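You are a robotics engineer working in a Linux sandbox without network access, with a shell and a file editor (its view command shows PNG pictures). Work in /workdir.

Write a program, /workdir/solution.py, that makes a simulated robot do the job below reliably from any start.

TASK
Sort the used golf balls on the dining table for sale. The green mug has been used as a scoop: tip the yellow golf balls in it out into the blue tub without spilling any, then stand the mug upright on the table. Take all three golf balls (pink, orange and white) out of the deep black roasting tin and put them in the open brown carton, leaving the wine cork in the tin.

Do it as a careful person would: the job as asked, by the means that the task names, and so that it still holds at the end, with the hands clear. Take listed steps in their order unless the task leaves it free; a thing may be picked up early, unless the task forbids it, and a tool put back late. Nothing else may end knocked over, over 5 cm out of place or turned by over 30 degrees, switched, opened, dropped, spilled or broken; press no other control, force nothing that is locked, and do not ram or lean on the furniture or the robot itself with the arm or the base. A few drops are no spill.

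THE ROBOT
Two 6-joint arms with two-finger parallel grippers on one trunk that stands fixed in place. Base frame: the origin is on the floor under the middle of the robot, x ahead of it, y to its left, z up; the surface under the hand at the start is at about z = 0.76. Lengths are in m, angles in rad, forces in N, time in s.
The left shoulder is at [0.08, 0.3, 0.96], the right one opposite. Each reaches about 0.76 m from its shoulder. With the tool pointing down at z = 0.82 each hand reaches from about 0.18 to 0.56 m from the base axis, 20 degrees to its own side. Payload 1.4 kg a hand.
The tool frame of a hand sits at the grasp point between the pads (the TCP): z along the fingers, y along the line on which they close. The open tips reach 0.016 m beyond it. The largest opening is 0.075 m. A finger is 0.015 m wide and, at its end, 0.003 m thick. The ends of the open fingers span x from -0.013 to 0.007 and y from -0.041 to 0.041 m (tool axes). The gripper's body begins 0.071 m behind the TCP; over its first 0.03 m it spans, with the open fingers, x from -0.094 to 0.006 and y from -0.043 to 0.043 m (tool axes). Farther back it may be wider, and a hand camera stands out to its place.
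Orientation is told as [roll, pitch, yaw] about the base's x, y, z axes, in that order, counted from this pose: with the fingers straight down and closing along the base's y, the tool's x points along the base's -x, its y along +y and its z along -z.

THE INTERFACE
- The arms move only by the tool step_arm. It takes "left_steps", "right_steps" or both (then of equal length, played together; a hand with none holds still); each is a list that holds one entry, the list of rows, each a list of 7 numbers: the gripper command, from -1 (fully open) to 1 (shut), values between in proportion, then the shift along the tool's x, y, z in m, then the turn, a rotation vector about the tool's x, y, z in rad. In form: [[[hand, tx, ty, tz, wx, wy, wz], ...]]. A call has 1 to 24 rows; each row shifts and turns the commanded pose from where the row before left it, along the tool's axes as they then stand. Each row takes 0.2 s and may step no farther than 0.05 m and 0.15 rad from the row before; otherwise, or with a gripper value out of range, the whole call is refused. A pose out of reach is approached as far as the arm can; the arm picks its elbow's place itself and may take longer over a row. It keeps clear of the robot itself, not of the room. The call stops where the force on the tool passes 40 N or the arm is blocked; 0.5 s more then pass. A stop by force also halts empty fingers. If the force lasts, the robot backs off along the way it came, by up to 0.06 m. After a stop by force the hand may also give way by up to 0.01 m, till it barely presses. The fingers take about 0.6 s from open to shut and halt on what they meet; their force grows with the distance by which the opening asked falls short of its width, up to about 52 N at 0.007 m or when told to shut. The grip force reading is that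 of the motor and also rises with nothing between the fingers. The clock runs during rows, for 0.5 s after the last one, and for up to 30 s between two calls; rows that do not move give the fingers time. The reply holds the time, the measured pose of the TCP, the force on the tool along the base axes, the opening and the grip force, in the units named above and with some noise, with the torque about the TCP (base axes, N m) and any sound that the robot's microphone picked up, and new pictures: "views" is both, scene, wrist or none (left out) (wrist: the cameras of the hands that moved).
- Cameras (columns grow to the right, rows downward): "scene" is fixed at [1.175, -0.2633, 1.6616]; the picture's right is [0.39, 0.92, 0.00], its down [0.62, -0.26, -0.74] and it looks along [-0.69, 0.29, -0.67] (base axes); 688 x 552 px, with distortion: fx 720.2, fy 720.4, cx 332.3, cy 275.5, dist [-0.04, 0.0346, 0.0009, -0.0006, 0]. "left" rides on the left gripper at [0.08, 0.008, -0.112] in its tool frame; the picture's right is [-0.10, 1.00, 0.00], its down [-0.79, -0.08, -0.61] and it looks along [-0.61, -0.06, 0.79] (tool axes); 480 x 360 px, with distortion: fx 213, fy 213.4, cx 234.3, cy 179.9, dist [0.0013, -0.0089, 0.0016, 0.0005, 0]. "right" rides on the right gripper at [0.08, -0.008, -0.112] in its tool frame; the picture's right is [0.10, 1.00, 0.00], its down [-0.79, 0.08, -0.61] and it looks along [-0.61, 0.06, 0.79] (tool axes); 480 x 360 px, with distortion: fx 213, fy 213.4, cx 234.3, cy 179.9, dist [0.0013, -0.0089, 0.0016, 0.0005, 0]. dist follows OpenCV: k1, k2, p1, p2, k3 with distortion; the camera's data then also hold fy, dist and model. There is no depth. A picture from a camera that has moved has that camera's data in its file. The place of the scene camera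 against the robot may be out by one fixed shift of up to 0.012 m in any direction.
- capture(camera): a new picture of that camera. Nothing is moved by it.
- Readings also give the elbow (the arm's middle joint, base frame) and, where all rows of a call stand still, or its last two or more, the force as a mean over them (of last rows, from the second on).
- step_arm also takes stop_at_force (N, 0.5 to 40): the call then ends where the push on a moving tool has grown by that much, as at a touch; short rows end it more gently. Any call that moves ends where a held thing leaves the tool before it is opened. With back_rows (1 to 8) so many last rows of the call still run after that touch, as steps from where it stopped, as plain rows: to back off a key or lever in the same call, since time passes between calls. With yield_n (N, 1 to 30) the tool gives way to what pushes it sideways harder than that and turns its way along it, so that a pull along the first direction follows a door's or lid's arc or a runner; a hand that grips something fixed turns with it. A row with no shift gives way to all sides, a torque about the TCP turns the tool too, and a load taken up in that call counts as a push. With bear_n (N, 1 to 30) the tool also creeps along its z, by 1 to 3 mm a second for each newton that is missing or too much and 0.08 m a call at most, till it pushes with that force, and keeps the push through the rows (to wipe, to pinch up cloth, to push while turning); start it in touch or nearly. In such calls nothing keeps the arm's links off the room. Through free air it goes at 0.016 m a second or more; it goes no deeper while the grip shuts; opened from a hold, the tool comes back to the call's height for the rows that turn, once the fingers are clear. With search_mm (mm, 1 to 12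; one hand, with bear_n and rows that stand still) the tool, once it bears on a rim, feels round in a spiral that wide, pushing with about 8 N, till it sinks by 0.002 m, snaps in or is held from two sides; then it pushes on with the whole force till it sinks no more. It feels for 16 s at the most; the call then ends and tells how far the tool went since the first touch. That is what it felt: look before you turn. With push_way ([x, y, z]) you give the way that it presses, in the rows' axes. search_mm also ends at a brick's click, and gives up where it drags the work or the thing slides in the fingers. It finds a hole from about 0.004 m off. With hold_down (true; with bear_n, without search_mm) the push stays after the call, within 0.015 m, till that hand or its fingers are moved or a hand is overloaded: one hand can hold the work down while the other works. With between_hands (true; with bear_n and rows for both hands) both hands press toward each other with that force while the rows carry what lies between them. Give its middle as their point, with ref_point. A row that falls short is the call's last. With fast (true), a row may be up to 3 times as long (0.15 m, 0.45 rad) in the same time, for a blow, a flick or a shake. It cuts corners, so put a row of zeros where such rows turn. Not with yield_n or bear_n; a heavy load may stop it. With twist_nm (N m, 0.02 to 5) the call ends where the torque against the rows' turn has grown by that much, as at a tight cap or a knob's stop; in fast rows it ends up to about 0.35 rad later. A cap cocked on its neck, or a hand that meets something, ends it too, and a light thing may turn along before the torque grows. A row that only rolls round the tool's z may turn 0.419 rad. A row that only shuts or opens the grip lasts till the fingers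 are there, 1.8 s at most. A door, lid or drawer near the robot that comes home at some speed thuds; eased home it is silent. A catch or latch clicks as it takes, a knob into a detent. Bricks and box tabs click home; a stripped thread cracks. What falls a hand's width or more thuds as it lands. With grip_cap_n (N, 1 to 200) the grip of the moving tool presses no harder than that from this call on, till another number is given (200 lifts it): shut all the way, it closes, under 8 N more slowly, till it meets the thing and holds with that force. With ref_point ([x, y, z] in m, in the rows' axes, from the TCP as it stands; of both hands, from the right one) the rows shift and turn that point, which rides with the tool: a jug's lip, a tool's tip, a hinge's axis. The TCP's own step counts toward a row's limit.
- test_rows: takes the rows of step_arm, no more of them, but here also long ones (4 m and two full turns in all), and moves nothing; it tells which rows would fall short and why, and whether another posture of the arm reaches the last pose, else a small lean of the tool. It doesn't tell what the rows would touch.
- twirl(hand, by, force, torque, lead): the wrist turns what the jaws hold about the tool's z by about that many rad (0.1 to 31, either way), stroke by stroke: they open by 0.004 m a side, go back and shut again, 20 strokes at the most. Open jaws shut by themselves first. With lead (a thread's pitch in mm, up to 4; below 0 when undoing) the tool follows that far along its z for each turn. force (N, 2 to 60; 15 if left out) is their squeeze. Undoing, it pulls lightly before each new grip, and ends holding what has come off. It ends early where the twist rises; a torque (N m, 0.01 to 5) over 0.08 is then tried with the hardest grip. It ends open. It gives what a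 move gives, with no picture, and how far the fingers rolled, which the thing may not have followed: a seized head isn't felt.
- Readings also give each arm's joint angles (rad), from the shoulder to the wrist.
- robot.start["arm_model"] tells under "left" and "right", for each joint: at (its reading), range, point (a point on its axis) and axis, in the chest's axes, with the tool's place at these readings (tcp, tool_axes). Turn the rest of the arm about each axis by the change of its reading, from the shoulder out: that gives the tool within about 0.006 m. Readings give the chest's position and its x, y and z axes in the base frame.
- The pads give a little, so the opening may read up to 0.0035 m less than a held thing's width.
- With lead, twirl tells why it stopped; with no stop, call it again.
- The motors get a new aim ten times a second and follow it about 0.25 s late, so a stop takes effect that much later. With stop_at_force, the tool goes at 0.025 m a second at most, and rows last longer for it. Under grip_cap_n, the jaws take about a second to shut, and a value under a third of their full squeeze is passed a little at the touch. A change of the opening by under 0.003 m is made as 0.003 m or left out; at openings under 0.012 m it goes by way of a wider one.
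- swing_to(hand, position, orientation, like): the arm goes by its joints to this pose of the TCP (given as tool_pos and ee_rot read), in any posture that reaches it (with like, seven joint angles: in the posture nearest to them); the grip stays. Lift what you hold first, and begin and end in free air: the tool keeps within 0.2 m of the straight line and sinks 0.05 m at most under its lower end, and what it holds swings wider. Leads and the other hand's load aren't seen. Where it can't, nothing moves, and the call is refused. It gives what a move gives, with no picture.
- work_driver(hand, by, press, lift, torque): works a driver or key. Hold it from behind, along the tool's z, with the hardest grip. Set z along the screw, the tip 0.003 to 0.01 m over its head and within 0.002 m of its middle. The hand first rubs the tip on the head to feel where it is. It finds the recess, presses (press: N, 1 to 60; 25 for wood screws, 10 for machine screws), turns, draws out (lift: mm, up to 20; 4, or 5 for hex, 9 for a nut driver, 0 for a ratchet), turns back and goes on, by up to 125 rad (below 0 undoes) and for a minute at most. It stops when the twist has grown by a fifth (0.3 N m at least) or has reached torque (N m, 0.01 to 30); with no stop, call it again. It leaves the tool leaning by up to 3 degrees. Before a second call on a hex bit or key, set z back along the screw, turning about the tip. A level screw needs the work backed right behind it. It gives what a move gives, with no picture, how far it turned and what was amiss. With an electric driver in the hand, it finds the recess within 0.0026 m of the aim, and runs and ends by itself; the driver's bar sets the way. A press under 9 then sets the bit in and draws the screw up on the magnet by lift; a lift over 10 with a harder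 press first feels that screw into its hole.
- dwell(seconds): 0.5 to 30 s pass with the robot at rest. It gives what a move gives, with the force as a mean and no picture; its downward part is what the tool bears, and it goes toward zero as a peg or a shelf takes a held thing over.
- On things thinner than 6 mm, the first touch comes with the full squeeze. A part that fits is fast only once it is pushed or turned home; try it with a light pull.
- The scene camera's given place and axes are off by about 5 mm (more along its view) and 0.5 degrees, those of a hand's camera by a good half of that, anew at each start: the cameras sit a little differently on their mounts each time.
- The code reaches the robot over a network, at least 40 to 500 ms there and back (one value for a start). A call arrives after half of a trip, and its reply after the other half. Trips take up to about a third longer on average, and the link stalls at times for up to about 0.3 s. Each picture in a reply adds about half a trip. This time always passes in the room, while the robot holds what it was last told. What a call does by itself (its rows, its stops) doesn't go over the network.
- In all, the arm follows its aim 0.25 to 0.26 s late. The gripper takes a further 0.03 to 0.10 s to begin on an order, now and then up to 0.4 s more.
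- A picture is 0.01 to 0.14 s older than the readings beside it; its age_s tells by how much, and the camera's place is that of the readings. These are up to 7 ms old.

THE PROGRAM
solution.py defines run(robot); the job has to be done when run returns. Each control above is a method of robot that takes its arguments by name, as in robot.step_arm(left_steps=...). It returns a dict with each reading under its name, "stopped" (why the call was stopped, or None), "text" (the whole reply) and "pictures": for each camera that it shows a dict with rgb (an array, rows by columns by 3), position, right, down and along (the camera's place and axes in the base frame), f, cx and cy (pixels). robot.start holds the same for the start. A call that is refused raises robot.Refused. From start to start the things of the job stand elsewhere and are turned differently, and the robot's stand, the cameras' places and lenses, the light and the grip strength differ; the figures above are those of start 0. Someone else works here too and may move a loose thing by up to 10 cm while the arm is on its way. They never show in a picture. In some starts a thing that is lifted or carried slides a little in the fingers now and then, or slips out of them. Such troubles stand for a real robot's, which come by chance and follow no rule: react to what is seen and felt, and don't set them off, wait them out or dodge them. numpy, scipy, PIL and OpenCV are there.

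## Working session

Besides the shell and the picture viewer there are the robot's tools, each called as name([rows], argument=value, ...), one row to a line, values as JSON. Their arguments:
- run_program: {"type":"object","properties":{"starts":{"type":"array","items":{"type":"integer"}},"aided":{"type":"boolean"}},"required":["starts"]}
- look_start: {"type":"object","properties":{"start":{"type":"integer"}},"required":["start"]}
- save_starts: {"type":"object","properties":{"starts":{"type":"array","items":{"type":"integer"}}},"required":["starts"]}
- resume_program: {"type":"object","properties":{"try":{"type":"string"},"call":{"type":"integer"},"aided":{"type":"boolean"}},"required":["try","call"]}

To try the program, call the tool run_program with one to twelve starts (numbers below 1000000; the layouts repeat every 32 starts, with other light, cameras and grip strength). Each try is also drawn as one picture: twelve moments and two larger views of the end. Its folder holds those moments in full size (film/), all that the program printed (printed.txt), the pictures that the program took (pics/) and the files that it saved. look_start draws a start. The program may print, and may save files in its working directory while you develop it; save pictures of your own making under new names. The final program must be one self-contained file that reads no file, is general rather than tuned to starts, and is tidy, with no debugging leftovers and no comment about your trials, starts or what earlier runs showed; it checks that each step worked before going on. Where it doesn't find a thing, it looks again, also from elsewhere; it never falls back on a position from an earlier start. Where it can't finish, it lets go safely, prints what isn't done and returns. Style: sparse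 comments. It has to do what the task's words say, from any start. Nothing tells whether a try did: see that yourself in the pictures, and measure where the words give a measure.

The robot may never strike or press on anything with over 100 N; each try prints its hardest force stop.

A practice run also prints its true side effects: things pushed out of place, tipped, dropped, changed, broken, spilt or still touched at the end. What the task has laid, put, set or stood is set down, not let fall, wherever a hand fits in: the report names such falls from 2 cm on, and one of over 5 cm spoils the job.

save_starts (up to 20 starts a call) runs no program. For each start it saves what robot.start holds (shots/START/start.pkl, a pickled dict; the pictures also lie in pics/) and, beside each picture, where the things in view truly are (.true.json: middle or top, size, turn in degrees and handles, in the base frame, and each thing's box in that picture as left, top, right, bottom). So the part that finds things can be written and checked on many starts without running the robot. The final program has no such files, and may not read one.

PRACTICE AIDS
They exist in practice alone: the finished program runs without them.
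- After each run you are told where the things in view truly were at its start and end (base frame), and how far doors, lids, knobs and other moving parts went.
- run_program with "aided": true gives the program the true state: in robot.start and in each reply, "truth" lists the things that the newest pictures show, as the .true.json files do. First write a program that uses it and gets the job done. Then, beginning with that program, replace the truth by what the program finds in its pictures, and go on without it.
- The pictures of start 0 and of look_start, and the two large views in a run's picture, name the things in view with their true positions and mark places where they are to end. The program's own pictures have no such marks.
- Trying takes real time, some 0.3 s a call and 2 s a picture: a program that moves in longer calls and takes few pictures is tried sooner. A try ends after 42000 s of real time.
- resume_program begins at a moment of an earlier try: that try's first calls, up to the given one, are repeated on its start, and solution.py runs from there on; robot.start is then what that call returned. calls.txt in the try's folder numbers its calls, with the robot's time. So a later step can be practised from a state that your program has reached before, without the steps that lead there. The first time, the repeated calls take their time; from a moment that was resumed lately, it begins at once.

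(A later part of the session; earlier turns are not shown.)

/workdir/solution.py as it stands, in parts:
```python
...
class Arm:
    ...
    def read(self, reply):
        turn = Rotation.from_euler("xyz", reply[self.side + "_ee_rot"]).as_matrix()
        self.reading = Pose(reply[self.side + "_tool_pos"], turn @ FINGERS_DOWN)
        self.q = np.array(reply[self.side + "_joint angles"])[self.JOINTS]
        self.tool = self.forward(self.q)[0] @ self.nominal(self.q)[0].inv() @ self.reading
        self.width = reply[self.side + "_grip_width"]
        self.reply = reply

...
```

View /workdir/dev/m.png

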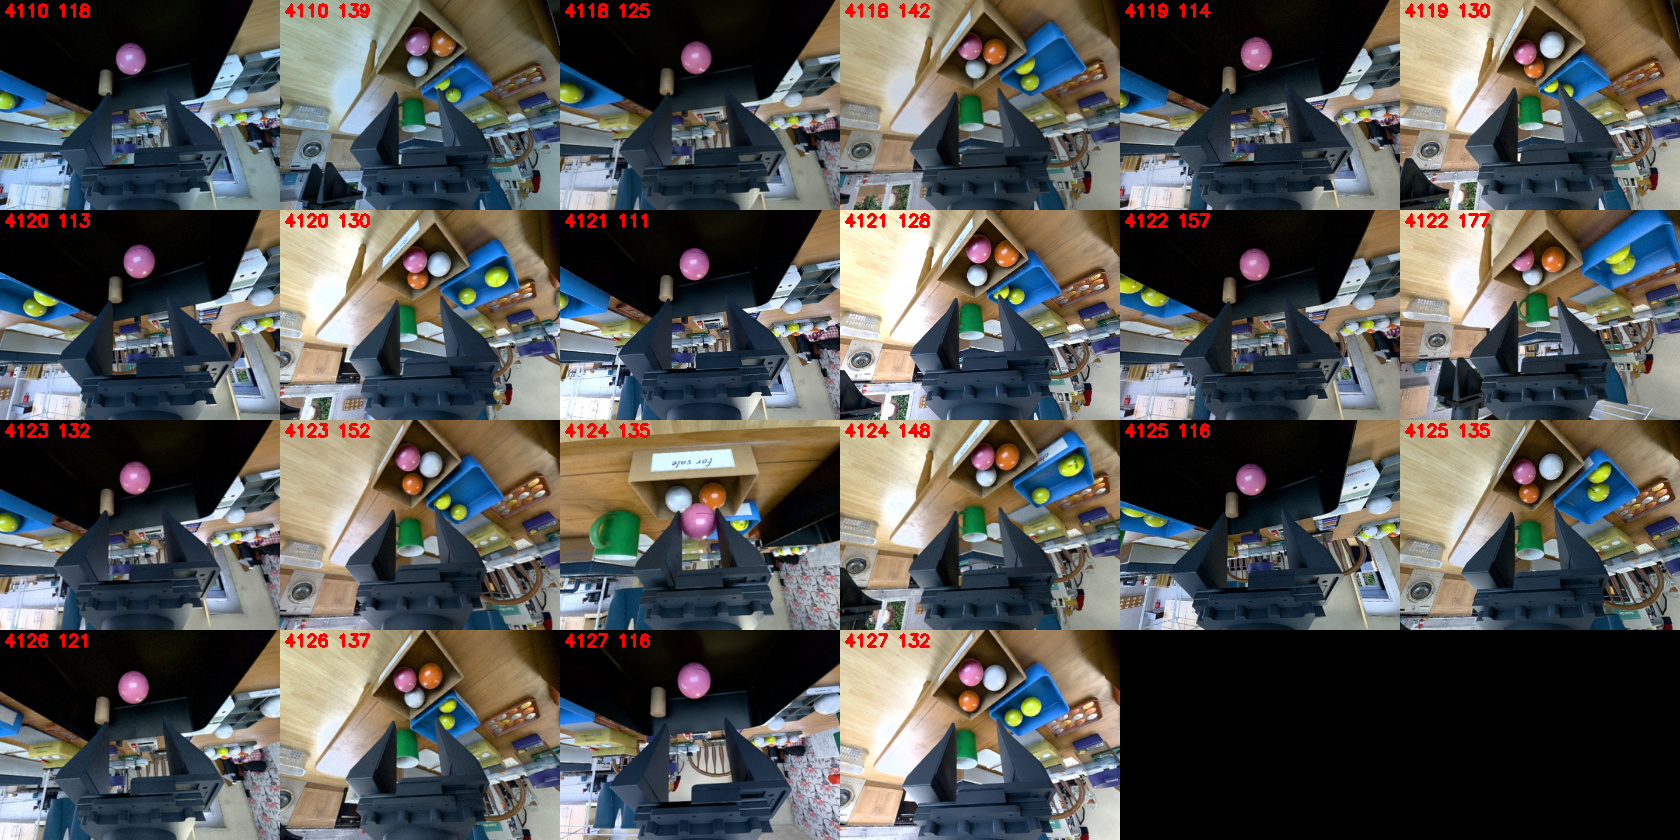

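run_program(starts=[120001,240003,360005,480007,600009,720011,840013,960015,64017,800019])

```text
start 120001: the program ran to its end; ended at 235 s after 114 calls; force stops 0; side effects: none; picture: runs/037_start120001/film.png
truly, at the start (base frame, m): mug middle [0.541, -0.341, 0.807], turned 174.0 degrees; clean-ball tub middle [0.58, -0.174, 0.782], turned -96.0 degrees; golf ball middle [0.554, -0.355, 0.822], turned 15.0 degrees; dining table top [0.538, -0.089, 0.76], turned -96.0 degrees; muddy golf ball middle [0.489, 0.117, 0.785], turned -96.0 degrees; sale carton middle [0.449, -0.13, 0.782], turned -90.0 degrees; muddy golf ball middle [0.628, 0.103, 0.785], turned -96.0 degrees; muddy golf ball middle [0.558, 0.11, 0.785], turned -96.0 degrees; roasting tin middle [0.555, 0.11, 0.797], turned -96.0 degrees; monoxide detector test button middle [0.736, 0.178, 0.797], slid to -0.0 (shut 0.0, open 0.003); vacuum sealer start button middle [0.662, -0.694, 0.882], slid to -0.0 (shut 0.0, open 0.003); muddy golf ball middle [0.765, 0.346, 0.784], turned -10.0 degrees; monoxide detector middle [0.771, 0.204, 0.777], turned -96.0 degrees; vacuum sealer stop button middle [0.656, -0.754, 0.882], slid to -0.0 (shut 0.0, open 0.003); monoxide detector battery flap middle [0.798, 0.202, 0.798], turned to -0.0 degrees (shut 0.0, open 120.0); to-wash tray middle [0.815, 0.315, 0.768], turned -96.0 degrees
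truly, at the end (base frame, m): mug middle [0.537, -0.343, 0.807], turned 178.0 degrees; clean-ball tub middle [0.581, -0.171, 0.782], turned -96.0 degrees; muddy golf ball middle [0.581, -0.178, 0.785], turned -83.0 degrees; golf ball middle [0.558, -0.128, 0.785], turned -70.0 degrees; dining table top [0.538, -0.089, 0.76], turned -96.0 degrees; muddy golf ball middle [0.474, -0.175, 0.785], turned -132.0 degrees; sale carton middle [0.449, -0.13, 0.782], turned -90.0 degrees; muddy golf ball middle [0.44, -0.146, 0.785], turned -80.0 degrees; muddy golf ball middle [0.471, -0.103, 0.785], turned -78.0 degrees; roasting tin middle [0.555, 0.11, 0.797], turned -96.0 degrees
truly, parts that move: monoxide detector test button slides from 0 (shut) to 3 (open) mm: -0 at the start, -0 to -0 on the way, -0 at the end; vacuum sealer start button slides from 0 (shut) to 3 (open) mm: -0 at the start, -0 to -0 on the way, -0 at the end; vacuum sealer stop button slides from 0 (shut) to 3 (open) mm: -0 at the start, -0 to -0 on the way, -0 at the end; monoxide detector battery flap turns from 0 (shut) to 120 (open) degrees: -0 at the start, -0 to -0 on the way, -0 at the end; label printer balls button slides from 0 (shut) to 3 (open) mm: -0 at the start, -0 to -0 on the way, -0 at the end; label printer wine button slides from 0 (shut) to 3 (open) mm: -0 at the start, -0 to -0 on the way, -0 at the end; label printer power switch turns from -9 (shut) to 9 (open) degrees: -9 at the start, -9 to -9 on the way, -9 at the end; label printer freezer button slides from 0 (shut) to 3 (open) mm: -0 at the start, -0 to -0 on the way, -0 at the end
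Done.

start 240003: the program ran to its end; ended at 207 s after 124 calls; force stops 0; side effects: none; picture: runs/037_start240003/film.png
truly, at the start (base frame, m): mug middle [0.563, -0.233, 0.807], turned 178.0 degrees; clean-ball tub middle [0.603, -0.043, 0.782], turned 1.0 degrees; golf ball middle [0.577, -0.246, 0.822], turned 19.0 degrees; dining table top [0.544, 0.018, 0.76], turned -92.0 degrees; muddy golf ball middle [0.481, 0.22, 0.785], turned -92.0 degrees; sale carton middle [0.466, -0.059, 0.782], turned -92.0 degrees; muddy golf ball middle [0.621, 0.215, 0.785], turned -92.0 degrees; muddy golf ball middle [0.551, 0.218, 0.785], turned -92.0 degrees; roasting tin middle [0.548, 0.218, 0.797], turned -92.0 degrees; wine cork middle [0.659, 0.149, 0.786], turned -92.0 degrees; monoxide detector test button middle [0.724, 0.298, 0.797], slid to -0.0 (shut 0.0, open 0.003); monoxide detector middle [0.757, 0.326, 0.777], turned -92.0 degrees; food pouch middle [0.753, -0.299, 0.767]; battery tester middle [0.745, 0.18, 0.777], turned -92.0 degrees; muddy golf ball middle [0.743, 0.467, 0.784], turned -7.0 degrees; monoxide detector battery flap middle [0.784, 0.325, 0.798], turned to -0.0 degrees (shut 0.0, open 120.0)
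truly, at the end (base frame, m): mug middle [0.559, -0.234, 0.807], turned -178.0 degrees; clean-ball tub middle [0.602, -0.041, 0.782], turned 1.0 degrees; muddy golf ball middle [0.64, -0.065, 0.785], turned 124.0 degrees; golf ball middle [0.562, -0.008, 0.785], turned 10.0 degrees; dining table top [0.544, 0.018, 0.76], turned -92.0 degrees; muddy golf ball middle [0.491, -0.015, 0.785], turned -67.0 degrees; sale carton middle [0.466, -0.059, 0.782], turned -92.0 degrees; muddy golf ball middle [0.45, -0.038, 0.785], turned -66.0 degrees; muddy golf ball middle [0.486, -0.086, 0.785], turned -98.0 degrees; roasting tin middle [0.548, 0.218, 0.797], turned -92.0 degrees
truly, parts that move: monoxide detector test button slides from 0 (shut) to 3 (open) mm: -0 at the start, -0 to -0 on the way, -0 at the end; monoxide detector battery flap turns from 0 (shut) to 120 (open) degrees: -0 at the start, -0 to -0 on the way, -0 at the end; vacuum sealer start button slides from 0 (shut) to 3 (open) mm: -0 at the start, -0 to -0 on the way, -0 at the end; label printer balls button slides from 0 (shut) to 3 (open) mm: -0 at the start, -0 to -0 on the way, -0 at the end; label printer wine button slides from 0 (shut) to 3 (open) mm: -0 at the start, -0 to -0 on the way, -0 at the end; label printer power switch turns from -9 (shut) to 9 (open) degrees: -9 at the start, -9 to -9 on the way, -9 at the end; label printer freezer button slides from 0 (shut) to 3 (open) mm: -0 at the start, -0 to -0 on the way, -0 at the end; battery tester contact slider slides from 0 (shut) to 10 (open) mm: 0 at the start, 0 to 0 on the way, 0 at the end
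Done.

start 360005: the program ran to its end; ended at 224 s after 116 calls; force stops 0; side effects: none; picture: runs/037_start360005/film.png
truly, at the start (base frame, m): mug middle [0.53, -0.248, 0.807], turned 178.0 degrees; clean-ball tub middle [0.584, 0.012, 0.782], turned -177.0 degrees; muddy golf ball middle [0.552, -0.236, 0.788], turned -79.0 degrees; golf ball middle [0.545, -0.261, 0.822], turned 19.0 degrees; dining table top [0.511, 0.003, 0.76], turned -92.0 degrees; muddy golf ball middle [0.447, 0.205, 0.785], turned -92.0 degrees; sale carton middle [0.434, -0.075, 0.782], turned -92.0 degrees; muddy golf ball middle [0.587, 0.201, 0.785], turned -92.0 degrees; muddy golf ball middle [0.517, 0.203, 0.785], turned -92.0 degrees; roasting tin middle [0.514, 0.203, 0.797], turned -92.0 degrees; wine cork middle [0.625, 0.134, 0.786], turned -92.0 degrees; monoxide detector test button middle [0.69, 0.283, 0.797], slid to -0.0 (shut 0.0, open 0.003); monoxide detector middle [0.723, 0.311, 0.777], turned -92.0 degrees; food pouch middle [0.721, -0.314, 0.767]; battery tester middle [0.711, 0.166, 0.777], turned -92.0 degrees; muddy golf ball middle [0.708, 0.453, 0.784], turned -6.0 degrees
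truly, at the end (base frame, m): mug middle [0.527, -0.253, 0.807], turned -179.0 degrees; clean-ball tub middle [0.582, 0.016, 0.782], turned -177.0 degrees; muddy golf ball middle [0.624, -0.019, 0.785], turned -104.0 degrees; golf ball middle [0.545, 0.023, 0.785], turned 129.0 degrees; dining table top [0.511, 0.003, 0.76], turned -92.0 degrees; muddy golf ball middle [0.45, -0.11, 0.785], turned -111.0 degrees; sale carton middle [0.434, -0.075, 0.782], turned -92.0 degrees; muddy golf ball middle [0.416, -0.066, 0.785], turned -82.0 degrees; muddy golf ball middle [0.454, -0.045, 0.785], turned -92.0 degrees; roasting tin middle [0.514, 0.203, 0.797], turned -92.0 degrees; monoxide detector test button middle [0.69, 0.283, 0.797], slid to -0.0 (shut 0.0, open 0.003)
truly, parts that move: monoxide detector test button slides from 0 (shut) to 3 (open) mm: -0 at the start, -0 to -0 on the way, -0 at the end; vacuum sealer start button slides from 0 (shut) to 3 (open) mm: -0 at the start, -0 to -0 on the way, -0 at the end; label printer balls button slides from 0 (shut) to 3 (open) mm: -0 at the start, -0 to -0 on the way, -0 at the end; label printer wine button slides from 0 (shut) to 3 (open) mm: -0 at the start, -0 to -0 on the way, -0 at the end; label printer power switch turns from -9 (shut) to 9 (open) degrees: -9 at the start, -9 to -9 on the way, -9 at the end; label printer freezer button slides from 0 (shut) to 3 (open) mm: -0 at the start, -0 to -0 on the way, -0 at the end; battery tester contact slider slides from 0 (shut) to 10 (open) mm: 0 at the start, 0 to 0 on the way, 0 at the end; monoxide detector battery flap turns from 0 (shut) to 120 (open) degrees: -0 at the start, -0 to -0 on the way, -0 at the end
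Done.

start 480007: the program ran to its end; ended at 275 s after 144 calls; force stops 0; side effects: none; picture: runs/037_start480007/film.png
truly, at the start (base frame, m): mug middle [0.523, -0.205, 0.807], turned 179.0 degrees; clean-ball tub middle [0.575, 0.056, 0.782], turned -2.0 degrees; golf ball middle [0.538, -0.219, 0.822], turned 19.0 degrees; dining table top [0.502, 0.045, 0.76], turned -91.0 degrees; muddy golf ball middle [0.437, 0.247, 0.785], turned -91.0 degrees; sale carton middle [0.425, -0.033, 0.782], turned -91.0 degrees; muddy golf ball middle [0.577, 0.243, 0.785], turned -91.0 degrees; muddy golf ball middle [0.507, 0.245, 0.785], turned -91.0 degrees; roasting tin middle [0.504, 0.245, 0.797], turned -91.0 degrees; wine cork middle [0.615, 0.177, 0.786], turned -91.0 degrees; monoxide detector test button middle [0.679, 0.327, 0.797], slid to -0.0 (shut 0.0, open 0.003); monoxide detector middle [0.712, 0.355, 0.777], turned -91.0 degrees; battery tester middle [0.701, 0.209, 0.777], turned -91.0 degrees; food pouch middle [0.714, -0.27, 0.767]; battery tester contact slider middle [0.718, 0.174, 0.801], slid to 0.0 (shut 0.0, open 0.01); monoxide detector battery flap middle [0.739, 0.354, 0.798], turned to -0.0 degrees (shut 0.0, open 120.0)
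truly, at the end (base frame, m): mug middle [0.523, -0.208, 0.807], turned -179.0 degrees; clean-ball tub middle [0.572, 0.06, 0.782], turned -2.0 degrees; muddy golf ball middle [0.573, 0.059, 0.785], turned -79.0 degrees; golf ball middle [0.541, 0.101, 0.785], turned 176.0 degrees; dining table top [0.502, 0.045, 0.76], turned -91.0 degrees; muddy golf ball middle [0.441, -0.007, 0.785], turned -96.0 degrees; sale carton middle [0.425, -0.033, 0.782], turned -91.0 degrees; muddy golf ball middle [0.407, -0.036, 0.785], turned -84.0 degrees; muddy golf ball middle [0.445, -0.06, 0.785], turned -84.0 degrees; roasting tin middle [0.504, 0.245, 0.797], turned -91.0 degrees; monoxide detector test button middle [0.679, 0.327, 0.797], slid to -0.0 (shut 0.0, open 0.003); wine cork middle [0.615, 0.177, 0.786], turned -91.0 degrees; muddy golf ball middle [0.696, 0.496, 0.784], turned -6.0 degrees; monoxide detector middle [0.712, 0.355, 0.777], turned -91.0 degrees
truly, parts that move: monoxide detector test button slides from 0 (shut) to 3 (open) mm: -0 at the start, -0 to -0 on the way, -0 at the end; battery tester contact slider slides from 0 (shut) to 10 (open) mm: 0 at the start, 0 to 0 on the way, 0 at the end; monoxide detector battery flap turns from 0 (shut) to 120 (open) degrees: -0 at the start, -0 to -0 on the way, -0 at the end; vacuum sealer start button slides from 0 (shut) to 3 (open) mm: -0 at the start, -0 to -0 on the way, -0 at the end; label printer balls button slides from 0 (shut) to 3 (open) mm: -0 at the start, -0 to -0 on the way, -0 at the end; label printer wine button slides from 0 (shut) to 3 (open) mm: -0 at the start, -0 to -0 on the way, -0 at the end; label printer freezer button slides from 0 (shut) to 3 (open) mm: -0 at the start,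 -0 to -0 on the way, -0 at the end; label printer power switch turns from -9 (shut) to 9 (open) degrees: -9 at the start, -9 to -9 on the way, -9 at the end
the right arm's move ended early: stopped in row 7 (right hand): the held thing left the tool; the commanded pose is now the measured one
Done.

start 600009: the program ran to its end; ended at 198 s after 120 calls; force stops 0; side effects: none; picture: runs/037_start600009/film.png
truly, at the start (base frame, m): mug middle [0.537, -0.266, 0.807], turned 174.0 degrees; clean-ball tub middle [0.6, -0.017, 0.782], turned -4.0 degrees; muddy golf ball middle [0.559, -0.256, 0.788], turned -83.0 degrees; golf ball middle [0.55, -0.281, 0.822], turned 15.0 degrees; dining table top [0.536, -0.015, 0.76], turned -96.0 degrees; muddy golf ball middle [0.487, 0.191, 0.785], turned -96.0 degrees; sale carton middle [0.445, -0.075, 0.782], turned -96.0 degrees; muddy golf ball middle [0.626, 0.177, 0.785], turned -96.0 degrees; muddy golf ball middle [0.556, 0.184, 0.785], turned -96.0 degrees; roasting tin middle [0.553, 0.184, 0.797], turned -96.0 degrees; wine cork middle [0.659, 0.108, 0.786], turned -96.0 degrees; food pouch middle [0.722, -0.346, 0.767]; monoxide detector test button middle [0.734, 0.252, 0.797], slid to -0.0 (shut 0.0, open 0.003); monoxide detector middle [0.77, 0.277, 0.777], turned -96.0 degrees; muddy golf ball middle [0.765, 0.42, 0.784], turned -11.0 degrees; battery tester middle [0.747, 0.133, 0.777], turned -96.0 degrees
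truly, at the end (base frame, m): mug middle [0.535, -0.27, 0.807], turned 177.0 degrees; clean-ball tub middle [0.6, -0.014, 0.782], turned -4.0 degrees; muddy golf ball middle [0.598, -0.004, 0.785], turned -85.0 degrees; golf ball middle [0.562, 0.026, 0.785], turned 27.0 degrees; dining table top [0.536, -0.015, 0.76], turned -96.0 degrees; muddy golf ball middle [0.46, -0.12, 0.785], turned -120.0 degrees; sale carton middle [0.445, -0.075, 0.782], turned -96.0 degrees; muddy golf ball middle [0.425, -0.094, 0.785], turned -99.0 degrees; muddy golf ball middle [0.464, -0.051, 0.785], turned -93.0 degrees; roasting tin middle [0.553, 0.184, 0.797], turned -96.0 degrees; vacuum sealer start button middle [0.656, -0.621, 0.882], slid to -0.0 (shut 0.0, open 0.003)
truly, parts that move: monoxide detector test button slides from 0 (shut) to 3 (open) mm: -0 at the start, -0 to -0 on the way, -0 at the end; vacuum sealer start button slides from 0 (shut) to 3 (open) mm: -0 at the start, -0 to -0 on the way, -0 at the end; label printer balls button slides from 0 (shut) to 3 (open) mm: -0 at the start, -0 to -0 on the way, -0 at the end; label printer wine button slides from 0 (shut) to 3 (open) mm: -0 at the start, -0 to -0 on the way, -0 at the end; label printer power switch turns from -9 (shut) to 9 (open) degrees: -9 at the start, -9 to -9 on the way, -9 at the end; label printer freezer button slides from 0 (shut) to 3 (open) mm: -0 at the start, -0 to -0 on the way, -0 at the end; battery tester contact slider slides from 0 (shut) to 10 (open) mm: 0 at the start, 0 to 0 on the way, 0 at the end; monoxide detector battery flap turns from 0 (shut) to 120 (open) degrees: -0 at the start, -0 to -0 on the way, -0 at the end
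Done.

start 720011: the program ran to its end; ended at 205 s after 126 calls; force stops 0; side effects: none; picture: runs/037_start720011/film.png
truly, at the start (base frame, m): mug middle [0.58, -0.202, 0.807], turned -175.0 degrees; clean-ball tub middle [0.602, -0.066, 0.782], turned -170.0 degrees; muddy golf ball middle [0.6, -0.188, 0.788], turned -72.0 degrees; golf ball middle [0.596, -0.214, 0.822], turned 26.0 degrees; dining table top [0.531, 0.045, 0.76], turned -85.0 degrees; muddy golf ball middle [0.443, 0.238, 0.785], turned -85.0 degrees; sale carton middle [0.463, -0.042, 0.782], turned -85.0 degrees; muddy golf ball middle [0.583, 0.25, 0.785], turned -85.0 degrees; muddy golf ball middle [0.513, 0.244, 0.785], turned -85.0 degrees; roasting tin middle [0.51, 0.244, 0.797], turned -85.0 degrees; wine cork middle [0.628, 0.189, 0.786], turned -85.0 degrees; monoxide detector test button middle [0.675, 0.345, 0.797], slid to -0.0 (shut 0.0, open 0.003); monoxide detector middle [0.705, 0.376, 0.777], turned -85.0 degrees; battery tester middle [0.71, 0.23, 0.777], turned -85.0 degrees; monoxide detector battery flap middle [0.731, 0.379, 0.798], turned to -0.0 degrees (shut 0.0, open 120.0); battery tester contact slider middle [0.731, 0.198, 0.801], slid to 0.0 (shut 0.0, open 0.01)
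truly, at the end (base frame, m): mug middle [0.579, -0.198, 0.807], turned 168.0 degrees; clean-ball tub middle [0.602, -0.064, 0.782], turned -170.0 degrees; muddy golf ball middle [0.606, -0.076, 0.785], turned -145.0 degrees; golf ball middle [0.599, -0.023, 0.785], turned 60.0 degrees; dining table top [0.531, 0.045, 0.76], turned -85.0 degrees; muddy golf ball middle [0.481, -0.065, 0.785], turned -87.0 degrees; sale carton middle [0.463, -0.042, 0.782], turned -85.0 degrees; muddy golf ball middle [0.443, -0.026, 0.785], turned -79.0 degrees; muddy golf ball middle [0.483, -0.011, 0.785], turned -86.0 degrees; roasting tin middle [0.51, 0.244, 0.797], turned -85.0 degrees; monoxide detector test button middle [0.675, 0.345, 0.797], slid to -0.0 (shut 0.0, open 0.003); wine cork middle [0.628, 0.189, 0.786], turned -85.0 degrees; muddy golf ball middle [0.673, 0.515, 0.784], turned 0.0 degrees; monoxide detector middle [0.705, 0.376, 0.777], turned -85.0 degrees
truly, parts that move: monoxide detector test button slides from 0 (shut) to 3 (open) mm: -0 at the start, -0 to -0 on the way, -0 at the end; monoxide detector battery flap turns from 0 (shut) to 120 (open) degrees: -0 at the start, -0 to -0 on the way, -0 at the end; battery tester contact slider slides from 0 (shut) to 10 (open) mm: 0 at the start, 0 to 0 on the way, 0 at the end; vacuum sealer start button slides from 0 (shut) to 3 (open) mm: -0 at the start, -0 to -0 on the way, -0 at the end; label printer wine button slides from 0 (shut) to 3 (open) mm: -0 at the start, -0 to -0 on the way, -0 at the end; label printer balls button slides from 0 (shut) to 3 (open) mm: -0 at the start, -0 to -0 on the way, -0 at the end; label printer freezer button slides from 0 (shut) to 3 (open) mm: -0 at the start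, -0 to -0 on the way, -0 at the end; label printer power switch turns from -9 (shut) to 9 (open) degrees: -9 at the start, -9 to -9 on the way, -9 at the end
Done.

start 840013: the program ran to its end; ended at 182 s after 108 calls; force stops 0; side effects: none; picture: runs/037_start840013/film.png
truly, at the start (base frame, m): mug middle [0.498, -0.311, 0.807], turned 175.0 degrees; clean-ball tub middle [0.537, -0.144, 0.782], turned -95.0 degrees; muddy golf ball middle [0.52, -0.301, 0.788], turned -82.0 degrees; golf ball middle [0.512, -0.326, 0.822], turned 15.0 degrees; dining table top [0.495, -0.06, 0.76], turned -95.0 degrees; muddy golf ball middle [0.444, 0.146, 0.785], turned -95.0 degrees; sale carton middle [0.405, -0.098, 0.782], turned 87.0 degrees; muddy golf ball middle [0.583, 0.133, 0.785], turned -95.0 degrees; muddy golf ball middle [0.514, 0.139, 0.785], turned -95.0 degrees; roasting tin middle [0.511, 0.14, 0.797], turned -95.0 degrees; monoxide detector test button middle [0.691, 0.209, 0.797], slid to -0.0 (shut 0.0, open 0.003); wine cork middle [0.617, 0.064, 0.786], turned -95.0 degrees; monoxide detector middle [0.726, 0.235, 0.777], turned -95.0 degrees; vacuum sealer stop button middle [0.615, -0.724, 0.882], slid to -0.0 (shut 0.0, open 0.003); muddy golf ball middle [0.72, 0.377, 0.784], turned -10.0 degrees; monoxide detector battery flap middle [0.753, 0.232, 0.798], turned to -0.0 degrees (shut 0.0, open 120.0)
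truly, at the end (base frame, m): mug middle [0.495, -0.314, 0.807], turned 178.0 degrees; clean-ball tub middle [0.537, -0.139, 0.782], turned -95.0 degrees; muddy golf ball middle [0.568, -0.174, 0.785], turned -167.0 degrees; golf ball middle [0.498, -0.134, 0.785], turned -72.0 degrees; dining table top [0.495, -0.06, 0.76], turned -95.0 degrees; muddy golf ball middle [0.426, -0.145, 0.785], turned -98.0 degrees; sale carton middle [0.405, -0.098, 0.782], turned 87.0 degrees; muddy golf ball middle [0.393, -0.117, 0.785], turned -97.0 degrees; muddy golf ball middle [0.426, -0.074, 0.785], turned -92.0 degrees; roasting tin middle [0.511, 0.14, 0.797], turned -95.0 degrees; food pouch middle [0.685, -0.389, 0.767]
truly, parts that move: monoxide detector test button slides from 0 (shut) to 3 (open) mm: -0 at the start, -0 to -0 on the way, -0 at the end; vacuum sealer stop button slides from 0 (shut) to 3 (open) mm: -0 at the start, -0 to -0 on the way, -0 at the end; monoxide detector battery flap turns from 0 (shut) to 120 (open) degrees: -0 at the start, -0 to -0 on the way, -0 at the end; label printer balls button slides from 0 (shut) to 3 (open) mm: -0 at the start, -0 to -0 on the way, -0 at the end; label printer wine button slides from 0 (shut) to 3 (open) mm: -0 at the start, -0 to -0 on the way, -0 at the end; label printer power switch turns from -9 (shut) to 9 (open) degrees: -9 at the start, -9 to -9 on the way, -9 at the end; label printer freezer button slides from 0 (shut) to 3 (open) mm: -0 at the start, -0 to -0 on the way, -0 at the end; battery tester contact slider slides from 0 (shut) to 10 (open) mm: 0 at the start, 0 to 0 on the way, 0 at the end
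Done.

start 960015: the program ran to its end; ended at 187 s after 117 calls; force stops 0; side effects: none; picture: runs/037_start960015/film.png
truly, at the start (base frame, m): mug middle [0.548, -0.333, 0.807], turned 176.0 degrees; clean-ball tub middle [0.595, -0.151, 0.782], turned -89.0 degrees; muddy golf ball middle [0.57, -0.322, 0.788], turned -81.0 degrees; golf ball middle [0.562, -0.347, 0.822], turned 16.0 degrees; dining table top [0.54, -0.081, 0.76], turned -94.0 degrees; muddy golf ball middle [0.486, 0.124, 0.785], turned -94.0 degrees; sale carton middle [0.459, -0.155, 0.782], turned -94.0 degrees; muddy golf ball middle [0.626, 0.113, 0.785], turned -94.0 degrees; muddy golf ball middle [0.556, 0.118, 0.785], turned -94.0 degrees; roasting tin middle [0.553, 0.118, 0.797], turned -94.0 degrees; monoxide detector test button middle [0.732, 0.191, 0.797], slid to -0.0 (shut 0.0, open 0.003); wine cork middle [0.661, 0.045, 0.786], turned -94.0 degrees; muddy golf ball middle [0.758, 0.359, 0.784], turned -9.0 degrees; monoxide detector middle [0.767, 0.217, 0.777], turned -94.0 degrees; vacuum sealer start button middle [0.676, -0.684, 0.882], slid to -0.0 (shut 0.0, open 0.003); vacuum sealer stop button middle [0.671, -0.743, 0.882], slid to -0.0 (shut 0.0, open 0.003)
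truly, at the end (base frame, m): mug middle [0.548, -0.334, 0.807], turned 178.0 degrees; clean-ball tub middle [0.595, -0.147, 0.782], turned -89.0 degrees; muddy golf ball middle [0.606, -0.185, 0.785], turned -100.0 degrees; golf ball middle [0.589, -0.136, 0.785], turned 104.0 degrees; dining table top [0.54, -0.081, 0.76], turned -94.0 degrees; muddy golf ball middle [0.479, -0.183, 0.785], turned -108.0 degrees; sale carton middle [0.459, -0.155, 0.782], turned -94.0 degrees; muddy golf ball middle [0.44, -0.152, 0.785], turned -83.0 degrees; muddy golf ball middle [0.484, -0.13, 0.785], turned -78.0 degrees; roasting tin middle [0.553, 0.118, 0.797], turned -94.0 degrees
truly, parts that move: monoxide detector test button slides from 0 (shut) to 3 (open) mm: -0 at the start, -0 to -0 on the way, -0 at the end; vacuum sealer start button slides from 0 (shut) to 3 (open) mm: -0 at the start, -0 to -0 on the way, -0 at the end; vacuum sealer stop button slides from 0 (shut) to 3 (open) mm: -0 at the start, -0 to -0 on the way, -0 at the end; label printer balls button slides from 0 (shut) to 3 (open) mm: -0 at the start, -0 to -0 on the way, -0 at the end; label printer wine button slides from 0 (shut) to 3 (open) mm: -0 at the start, -0 to -0 on the way, -0 at the end; label printer power switch turns from -9 (shut) to 9 (open) degrees: -9 at the start, -9 to -9 on the way, -9 at the end; label printer freezer button slides from 0 (shut) to 3 (open) mm: -0 at the start, -0 to -0 on the way, -0 at the end; battery tester contact slider slides from 0 (shut) to 10 (open) mm: 0 at the start, 0 to 0 on the way, 0 at the end
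Done.

start 64017: the program ran to its end; ended at 193 s after 117 calls; force stops 0; side effects: none; picture: runs/037_start64017/film.png
truly, at the start (base frame, m): mug middle [0.524, -0.192, 0.807], turned -177.0 degrees; clean-ball tub middle [0.549, -0.037, 0.782], turned 95.0 degrees; muddy golf ball middle [0.544, -0.179, 0.788], turned -74.0 degrees; golf ball middle [0.539, -0.204, 0.822], turned 23.0 degrees; dining table top [0.484, 0.056, 0.76], turned -87.0 degrees; muddy golf ball middle [0.404, 0.253, 0.785], turned -87.0 degrees; sale carton middle [0.399, 0.036, 0.782], turned -87.0 degrees; muddy golf ball middle [0.544, 0.26, 0.785], turned -87.0 degrees; muddy golf ball middle [0.474, 0.256, 0.785], turned -87.0 degrees; roasting tin middle [0.471, 0.256, 0.797], turned -87.0 degrees; wine cork middle [0.587, 0.197, 0.786], turned -87.0 degrees; monoxide detector test button middle [0.64, 0.35, 0.797], slid to -0.0 (shut 0.0, open 0.003); monoxide detector middle [0.671, 0.381, 0.777], turned -87.0 degrees; battery tester middle [0.671, 0.235, 0.777], turned -87.0 degrees; battery tester contact slider middle [0.69, 0.201, 0.801], slid to 0.0 (shut 0.0, open 0.01); monoxide detector battery flap middle [0.698, 0.382, 0.798], turned to -0.0 degrees (shut 0.0, open 120.0)
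truly, at the end (base frame, m): mug middle [0.522, -0.195, 0.807], turned -174.0 degrees; clean-ball tub middle [0.547, -0.03, 0.782], turned 95.0 degrees; muddy golf ball middle [0.576, -0.066, 0.785], turned -81.0 degrees; golf ball middle [0.523, -0.071, 0.785], turned 38.0 degrees; dining table top [0.484, 0.056, 0.76], turned -87.0 degrees; muddy golf ball middle [0.42, 0.009, 0.785], turned -99.0 degrees; sale carton middle [0.399, 0.036, 0.782], turned -87.0 degrees; muddy golf ball middle [0.379, 0.03, 0.785], turned -79.0 degrees; muddy golf ball middle [0.413, 0.063, 0.785], turned -85.0 degrees; roasting tin middle [0.471, 0.256, 0.797], turned -87.0 degrees; monoxide detector test button middle [0.64, 0.35, 0.797], slid to -0.0 (shut 0.0, open 0.003); wine cork middle [0.587, 0.197, 0.786], turned -87.0 degrees; monoxide detector middle [0.671, 0.381, 0.777], turned -87.0 degrees; muddy golf ball middle [0.644, 0.521, 0.784], turned -2.0 degrees; monoxide detector battery flap middle [0.698, 0.382, 0.798], turned to -0.0 degrees (shut 0.0, open 120.0); battery tester middle [0.671, 0.235, 0.777], turned -87.0 degrees
truly, parts that move: monoxide detector test button slides from 0 (shut) to 3 (open) mm: -0 at the start, -0 to -0 on the way, -0 at the end; battery tester contact slider slides from 0 (shut) to 10 (open) mm: 0 at the start, 0 to 0 on the way, 0 at the end; monoxide detector battery flap turns from 0 (shut) to 120 (open) degrees: -0 at the start, -0 to -0 on the way, -0 at the end; vacuum sealer start button slides from 0 (shut) to 3 (open) mm: -0 at the start, -0 to -0 on the way, -0 at the end; label printer balls button slides from 0 (shut) to 3 (open) mm: -0 at the start, -0 to -0 on the way, -0 at the end; label printer wine button slides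 from 0 (shut) to 3 (open) mm: -0 at the start, -0 to -0 on the way, -0 at the end; label printer freezer button slides from 0 (shut) to 3 (open) mm: -0 at the start, -0 to -0 on the way, -0 at the end; label printer power switch turns from -9 (shut) to 9 (open) degrees: -9 at the start, -9 to -9 on the way, -9 at the end
Done.

start 800019: the program ran to its end; ended at 206 s after 114 calls; force stops 0; side effects: none; picture: runs/037_start800019/film.png
truly, at the start (base frame, m): mug middle [0.551, -0.281, 0.807], turned 180.0 degrees; clean-ball tub middle [0.585, -0.108, 0.782], turned -178.0 degrees; muddy golf ball middle [0.572, -0.269, 0.788], turned -77.0 degrees; golf ball middle [0.566, -0.294, 0.822], turned 20.0 degrees; dining table top [0.524, -0.031, 0.76], turned -90.0 degrees; muddy golf ball middle [0.455, 0.169, 0.785], turned -90.0 degrees; sale carton middle [0.449, -0.111, 0.782], turned -90.0 degrees; muddy golf ball middle [0.595, 0.169, 0.785], turned -90.0 degrees; muddy golf ball middle [0.525, 0.169, 0.785], turned -90.0 degrees; roasting tin middle [0.522, 0.169, 0.797], turned -90.0 degrees; monoxide detector test button middle [0.695, 0.255, 0.797], slid to -0.0 (shut 0.0, open 0.003); wine cork middle [0.635, 0.104, 0.786], turned -90.0 degrees; monoxide detector middle [0.728, 0.284, 0.777], turned -90.0 degrees; muddy golf ball middle [0.709, 0.425, 0.784], turned -5.0 degrees; monoxide detector battery flap middle [0.755, 0.284, 0.798], turned to -0.0 degrees (shut 0.0, open 120.0); food pouch middle [0.744, -0.341, 0.767]
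truly, at the end (base frame, m): mug middle [0.547, -0.281, 0.807], turned -178.0 degrees; clean-ball tub middle [0.585, -0.105, 0.782], turned -178.0 degrees; muddy golf ball middle [0.592, -0.109, 0.785], turned -94.0 degrees; golf ball middle [0.579, -0.065, 0.785], turned 85.0 degrees; dining table top [0.524, -0.031, 0.76], turned -90.0 degrees; muddy golf ball middle [0.474, -0.156, 0.785], turned -103.0 degrees; sale carton middle [0.449, -0.111, 0.782], turned -90.0 degrees; muddy golf ball middle [0.443, -0.127, 0.785], turned -80.0 degrees; muddy golf ball middle [0.474, -0.082, 0.785], turned -89.0 degrees; roasting tin middle [0.522, 0.169, 0.797], turned -90.0 degrees
truly, parts that move: monoxide detector test button slides from 0 (shut) to 3 (open) mm: -0 at the start, -0 to -0 on the way, -0 at the end; monoxide detector battery flap turns from 0 (shut) to 120 (open) degrees: -0 at the start, -0 to -0 on the way, -0 at the end; label printer balls button slides from 0 (shut) to 3 (open) mm: -0 at the start, -0 to -0 on the way, -0 at the end; label printer wine button slides from 0 (shut) to 3 (open) mm: -0 at the start, -0 to -0 on the way, -0 at the end; label printer power switch turns from -9 (shut) to 9 (open) degrees: -9 at the start, -9 to -9 on the way, -9 at the end; label printer freezer button slides from 0 (shut) to 3 (open) mm: -0 at the start, -0 to -0 on the way, -0 at the end; battery tester contact slider slides from 0 (shut) to 10 (open) mm: 0 at the start, 0 to 0 on the way, 0 at the end
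Done.
```

```bash
cd /workdir; cmp solution.py dev/final_v2.py && echo same; wc -l solution.py; python -c "import ast;ast.parse(open('solution.py').read());print('ok')"; grep -n -E "open\(|truth|imwrite|np\.save|pickle|devlog" solution.py; ls runs | tail -14
```

```text
same
1661 solution.py
ok
036_start4124
036_start4125
036_start4126
036_start4127
037_start120001
037_start240003
037_start360005
037_start480007
037_start600009
037_start64017
037_start720011
037_start800019
037_start840013
037_start960015
```

View /workdir/runs/037_start480007/film.png

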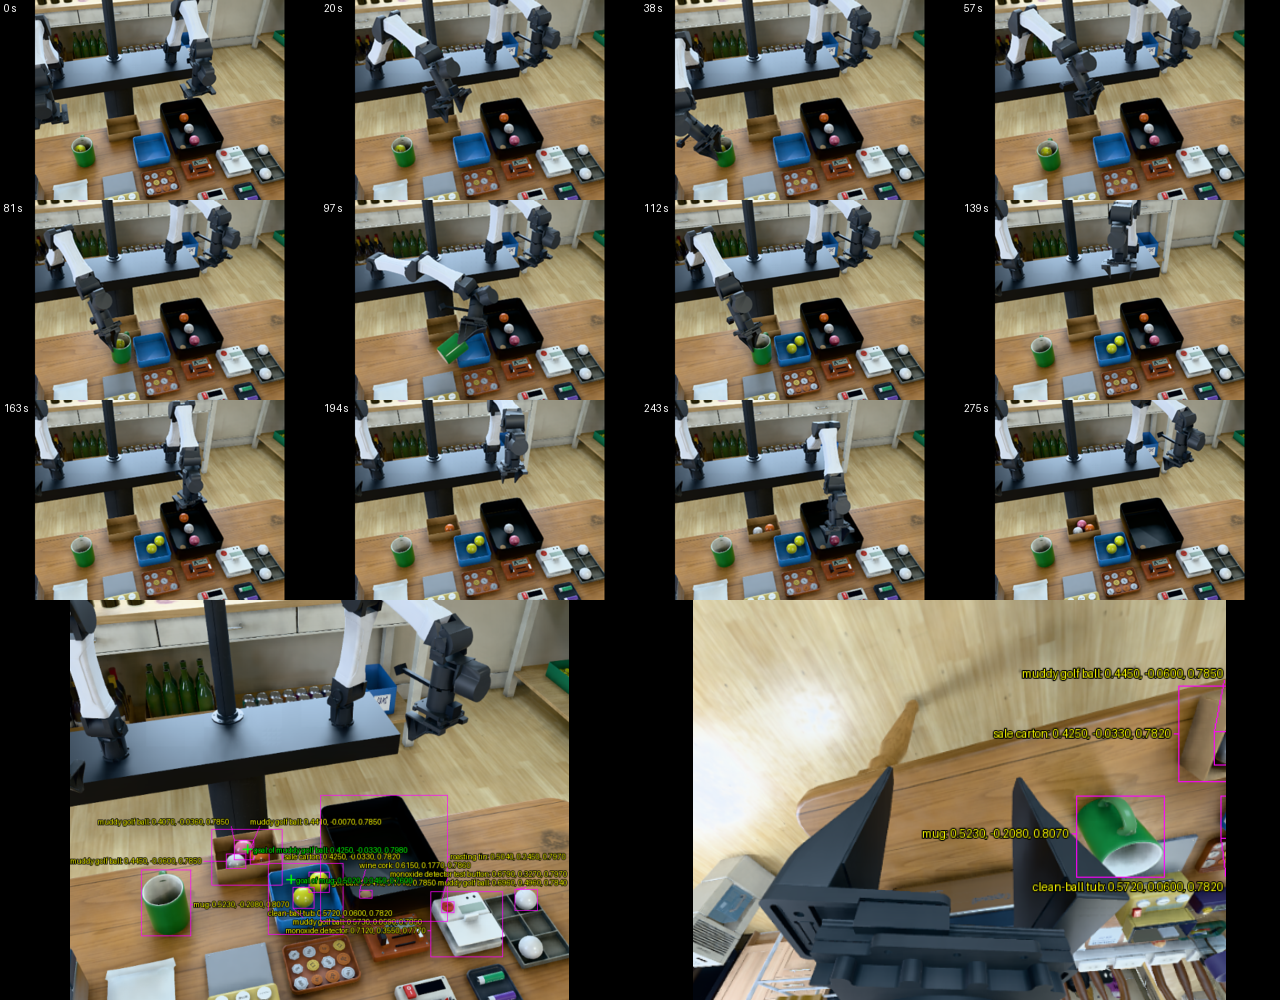

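```bash
cd /workdir; ls runs/037_start480007 runs/037_start480007/film; for d in runs/037_*; do echo "== $d"; cat $d/printed.txt | tail -6; done
python - <<'E'
import glob
from PIL import Image, ImageDraw
ds=sorted(glob.glob('/workdir/runs/037_*'))
W,H=480,300
m=Image.new('RGB',(W*4,H*3))
for i,d in enumerate(ds):
    fs=sorted(glob.glob(d+'/film/*'))
    im=Image.open(fs[min(11,len(fs)-1)]).convert('RGB')
    w,h=im.size
    im=im.crop((int(w*.05),int(h*.3),int(w*.95),h)).resize((W,H))
    ImageDraw.Draw(im).text((4,4),d.split('start')[-1],fill=(255,0,0))
    m.paste(im,((i%4)*W,(i//4)*H))
m.save('/workdir/dev/ends037.png')
E
```

```text
runs/037_start480007:
calls.txt
film
film.png
pics
printed.txt
solution.py

runs/037_start480007/film:
00_0s.png
01_20s.png
02_38s.png
03_57s.png
04_81s.png
05_97s.png
06_112s.png
07_139s.png
08_163s.png
09_194s.png
10_243s.png
11_275s.png
== runs/037_start120001
Done.
== runs/037_start240003
Done.
== runs/037_start360005
Done.
== runs/037_start480007
the right arm's move ended early: stopped in row 7 (right hand): the held thing left the tool; the commanded pose is now the measured one
Done.
== runs/037_start600009
Done.
== runs/037_start64017
Done.
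== runs/037_start720011
Done.
== runs/037_start800019
Done.
== runs/037_start840013
Done.
== runs/037_start960015
Done.
```

View /workdir/dev/ends037.png

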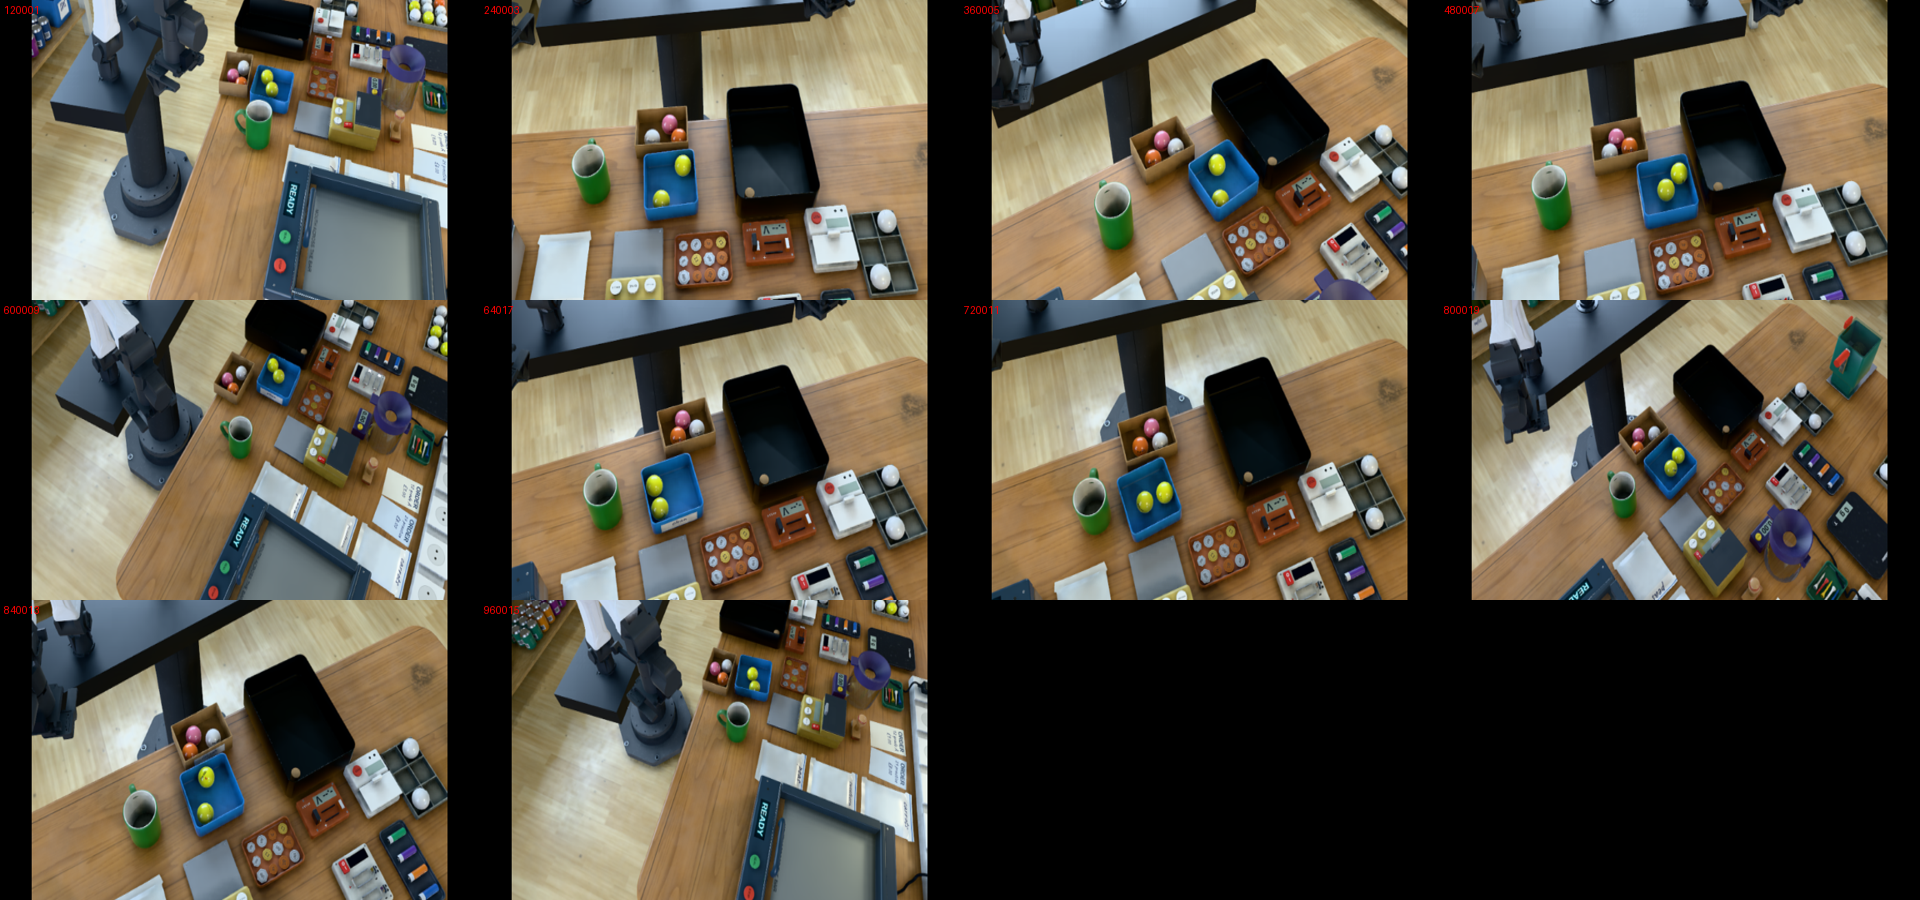

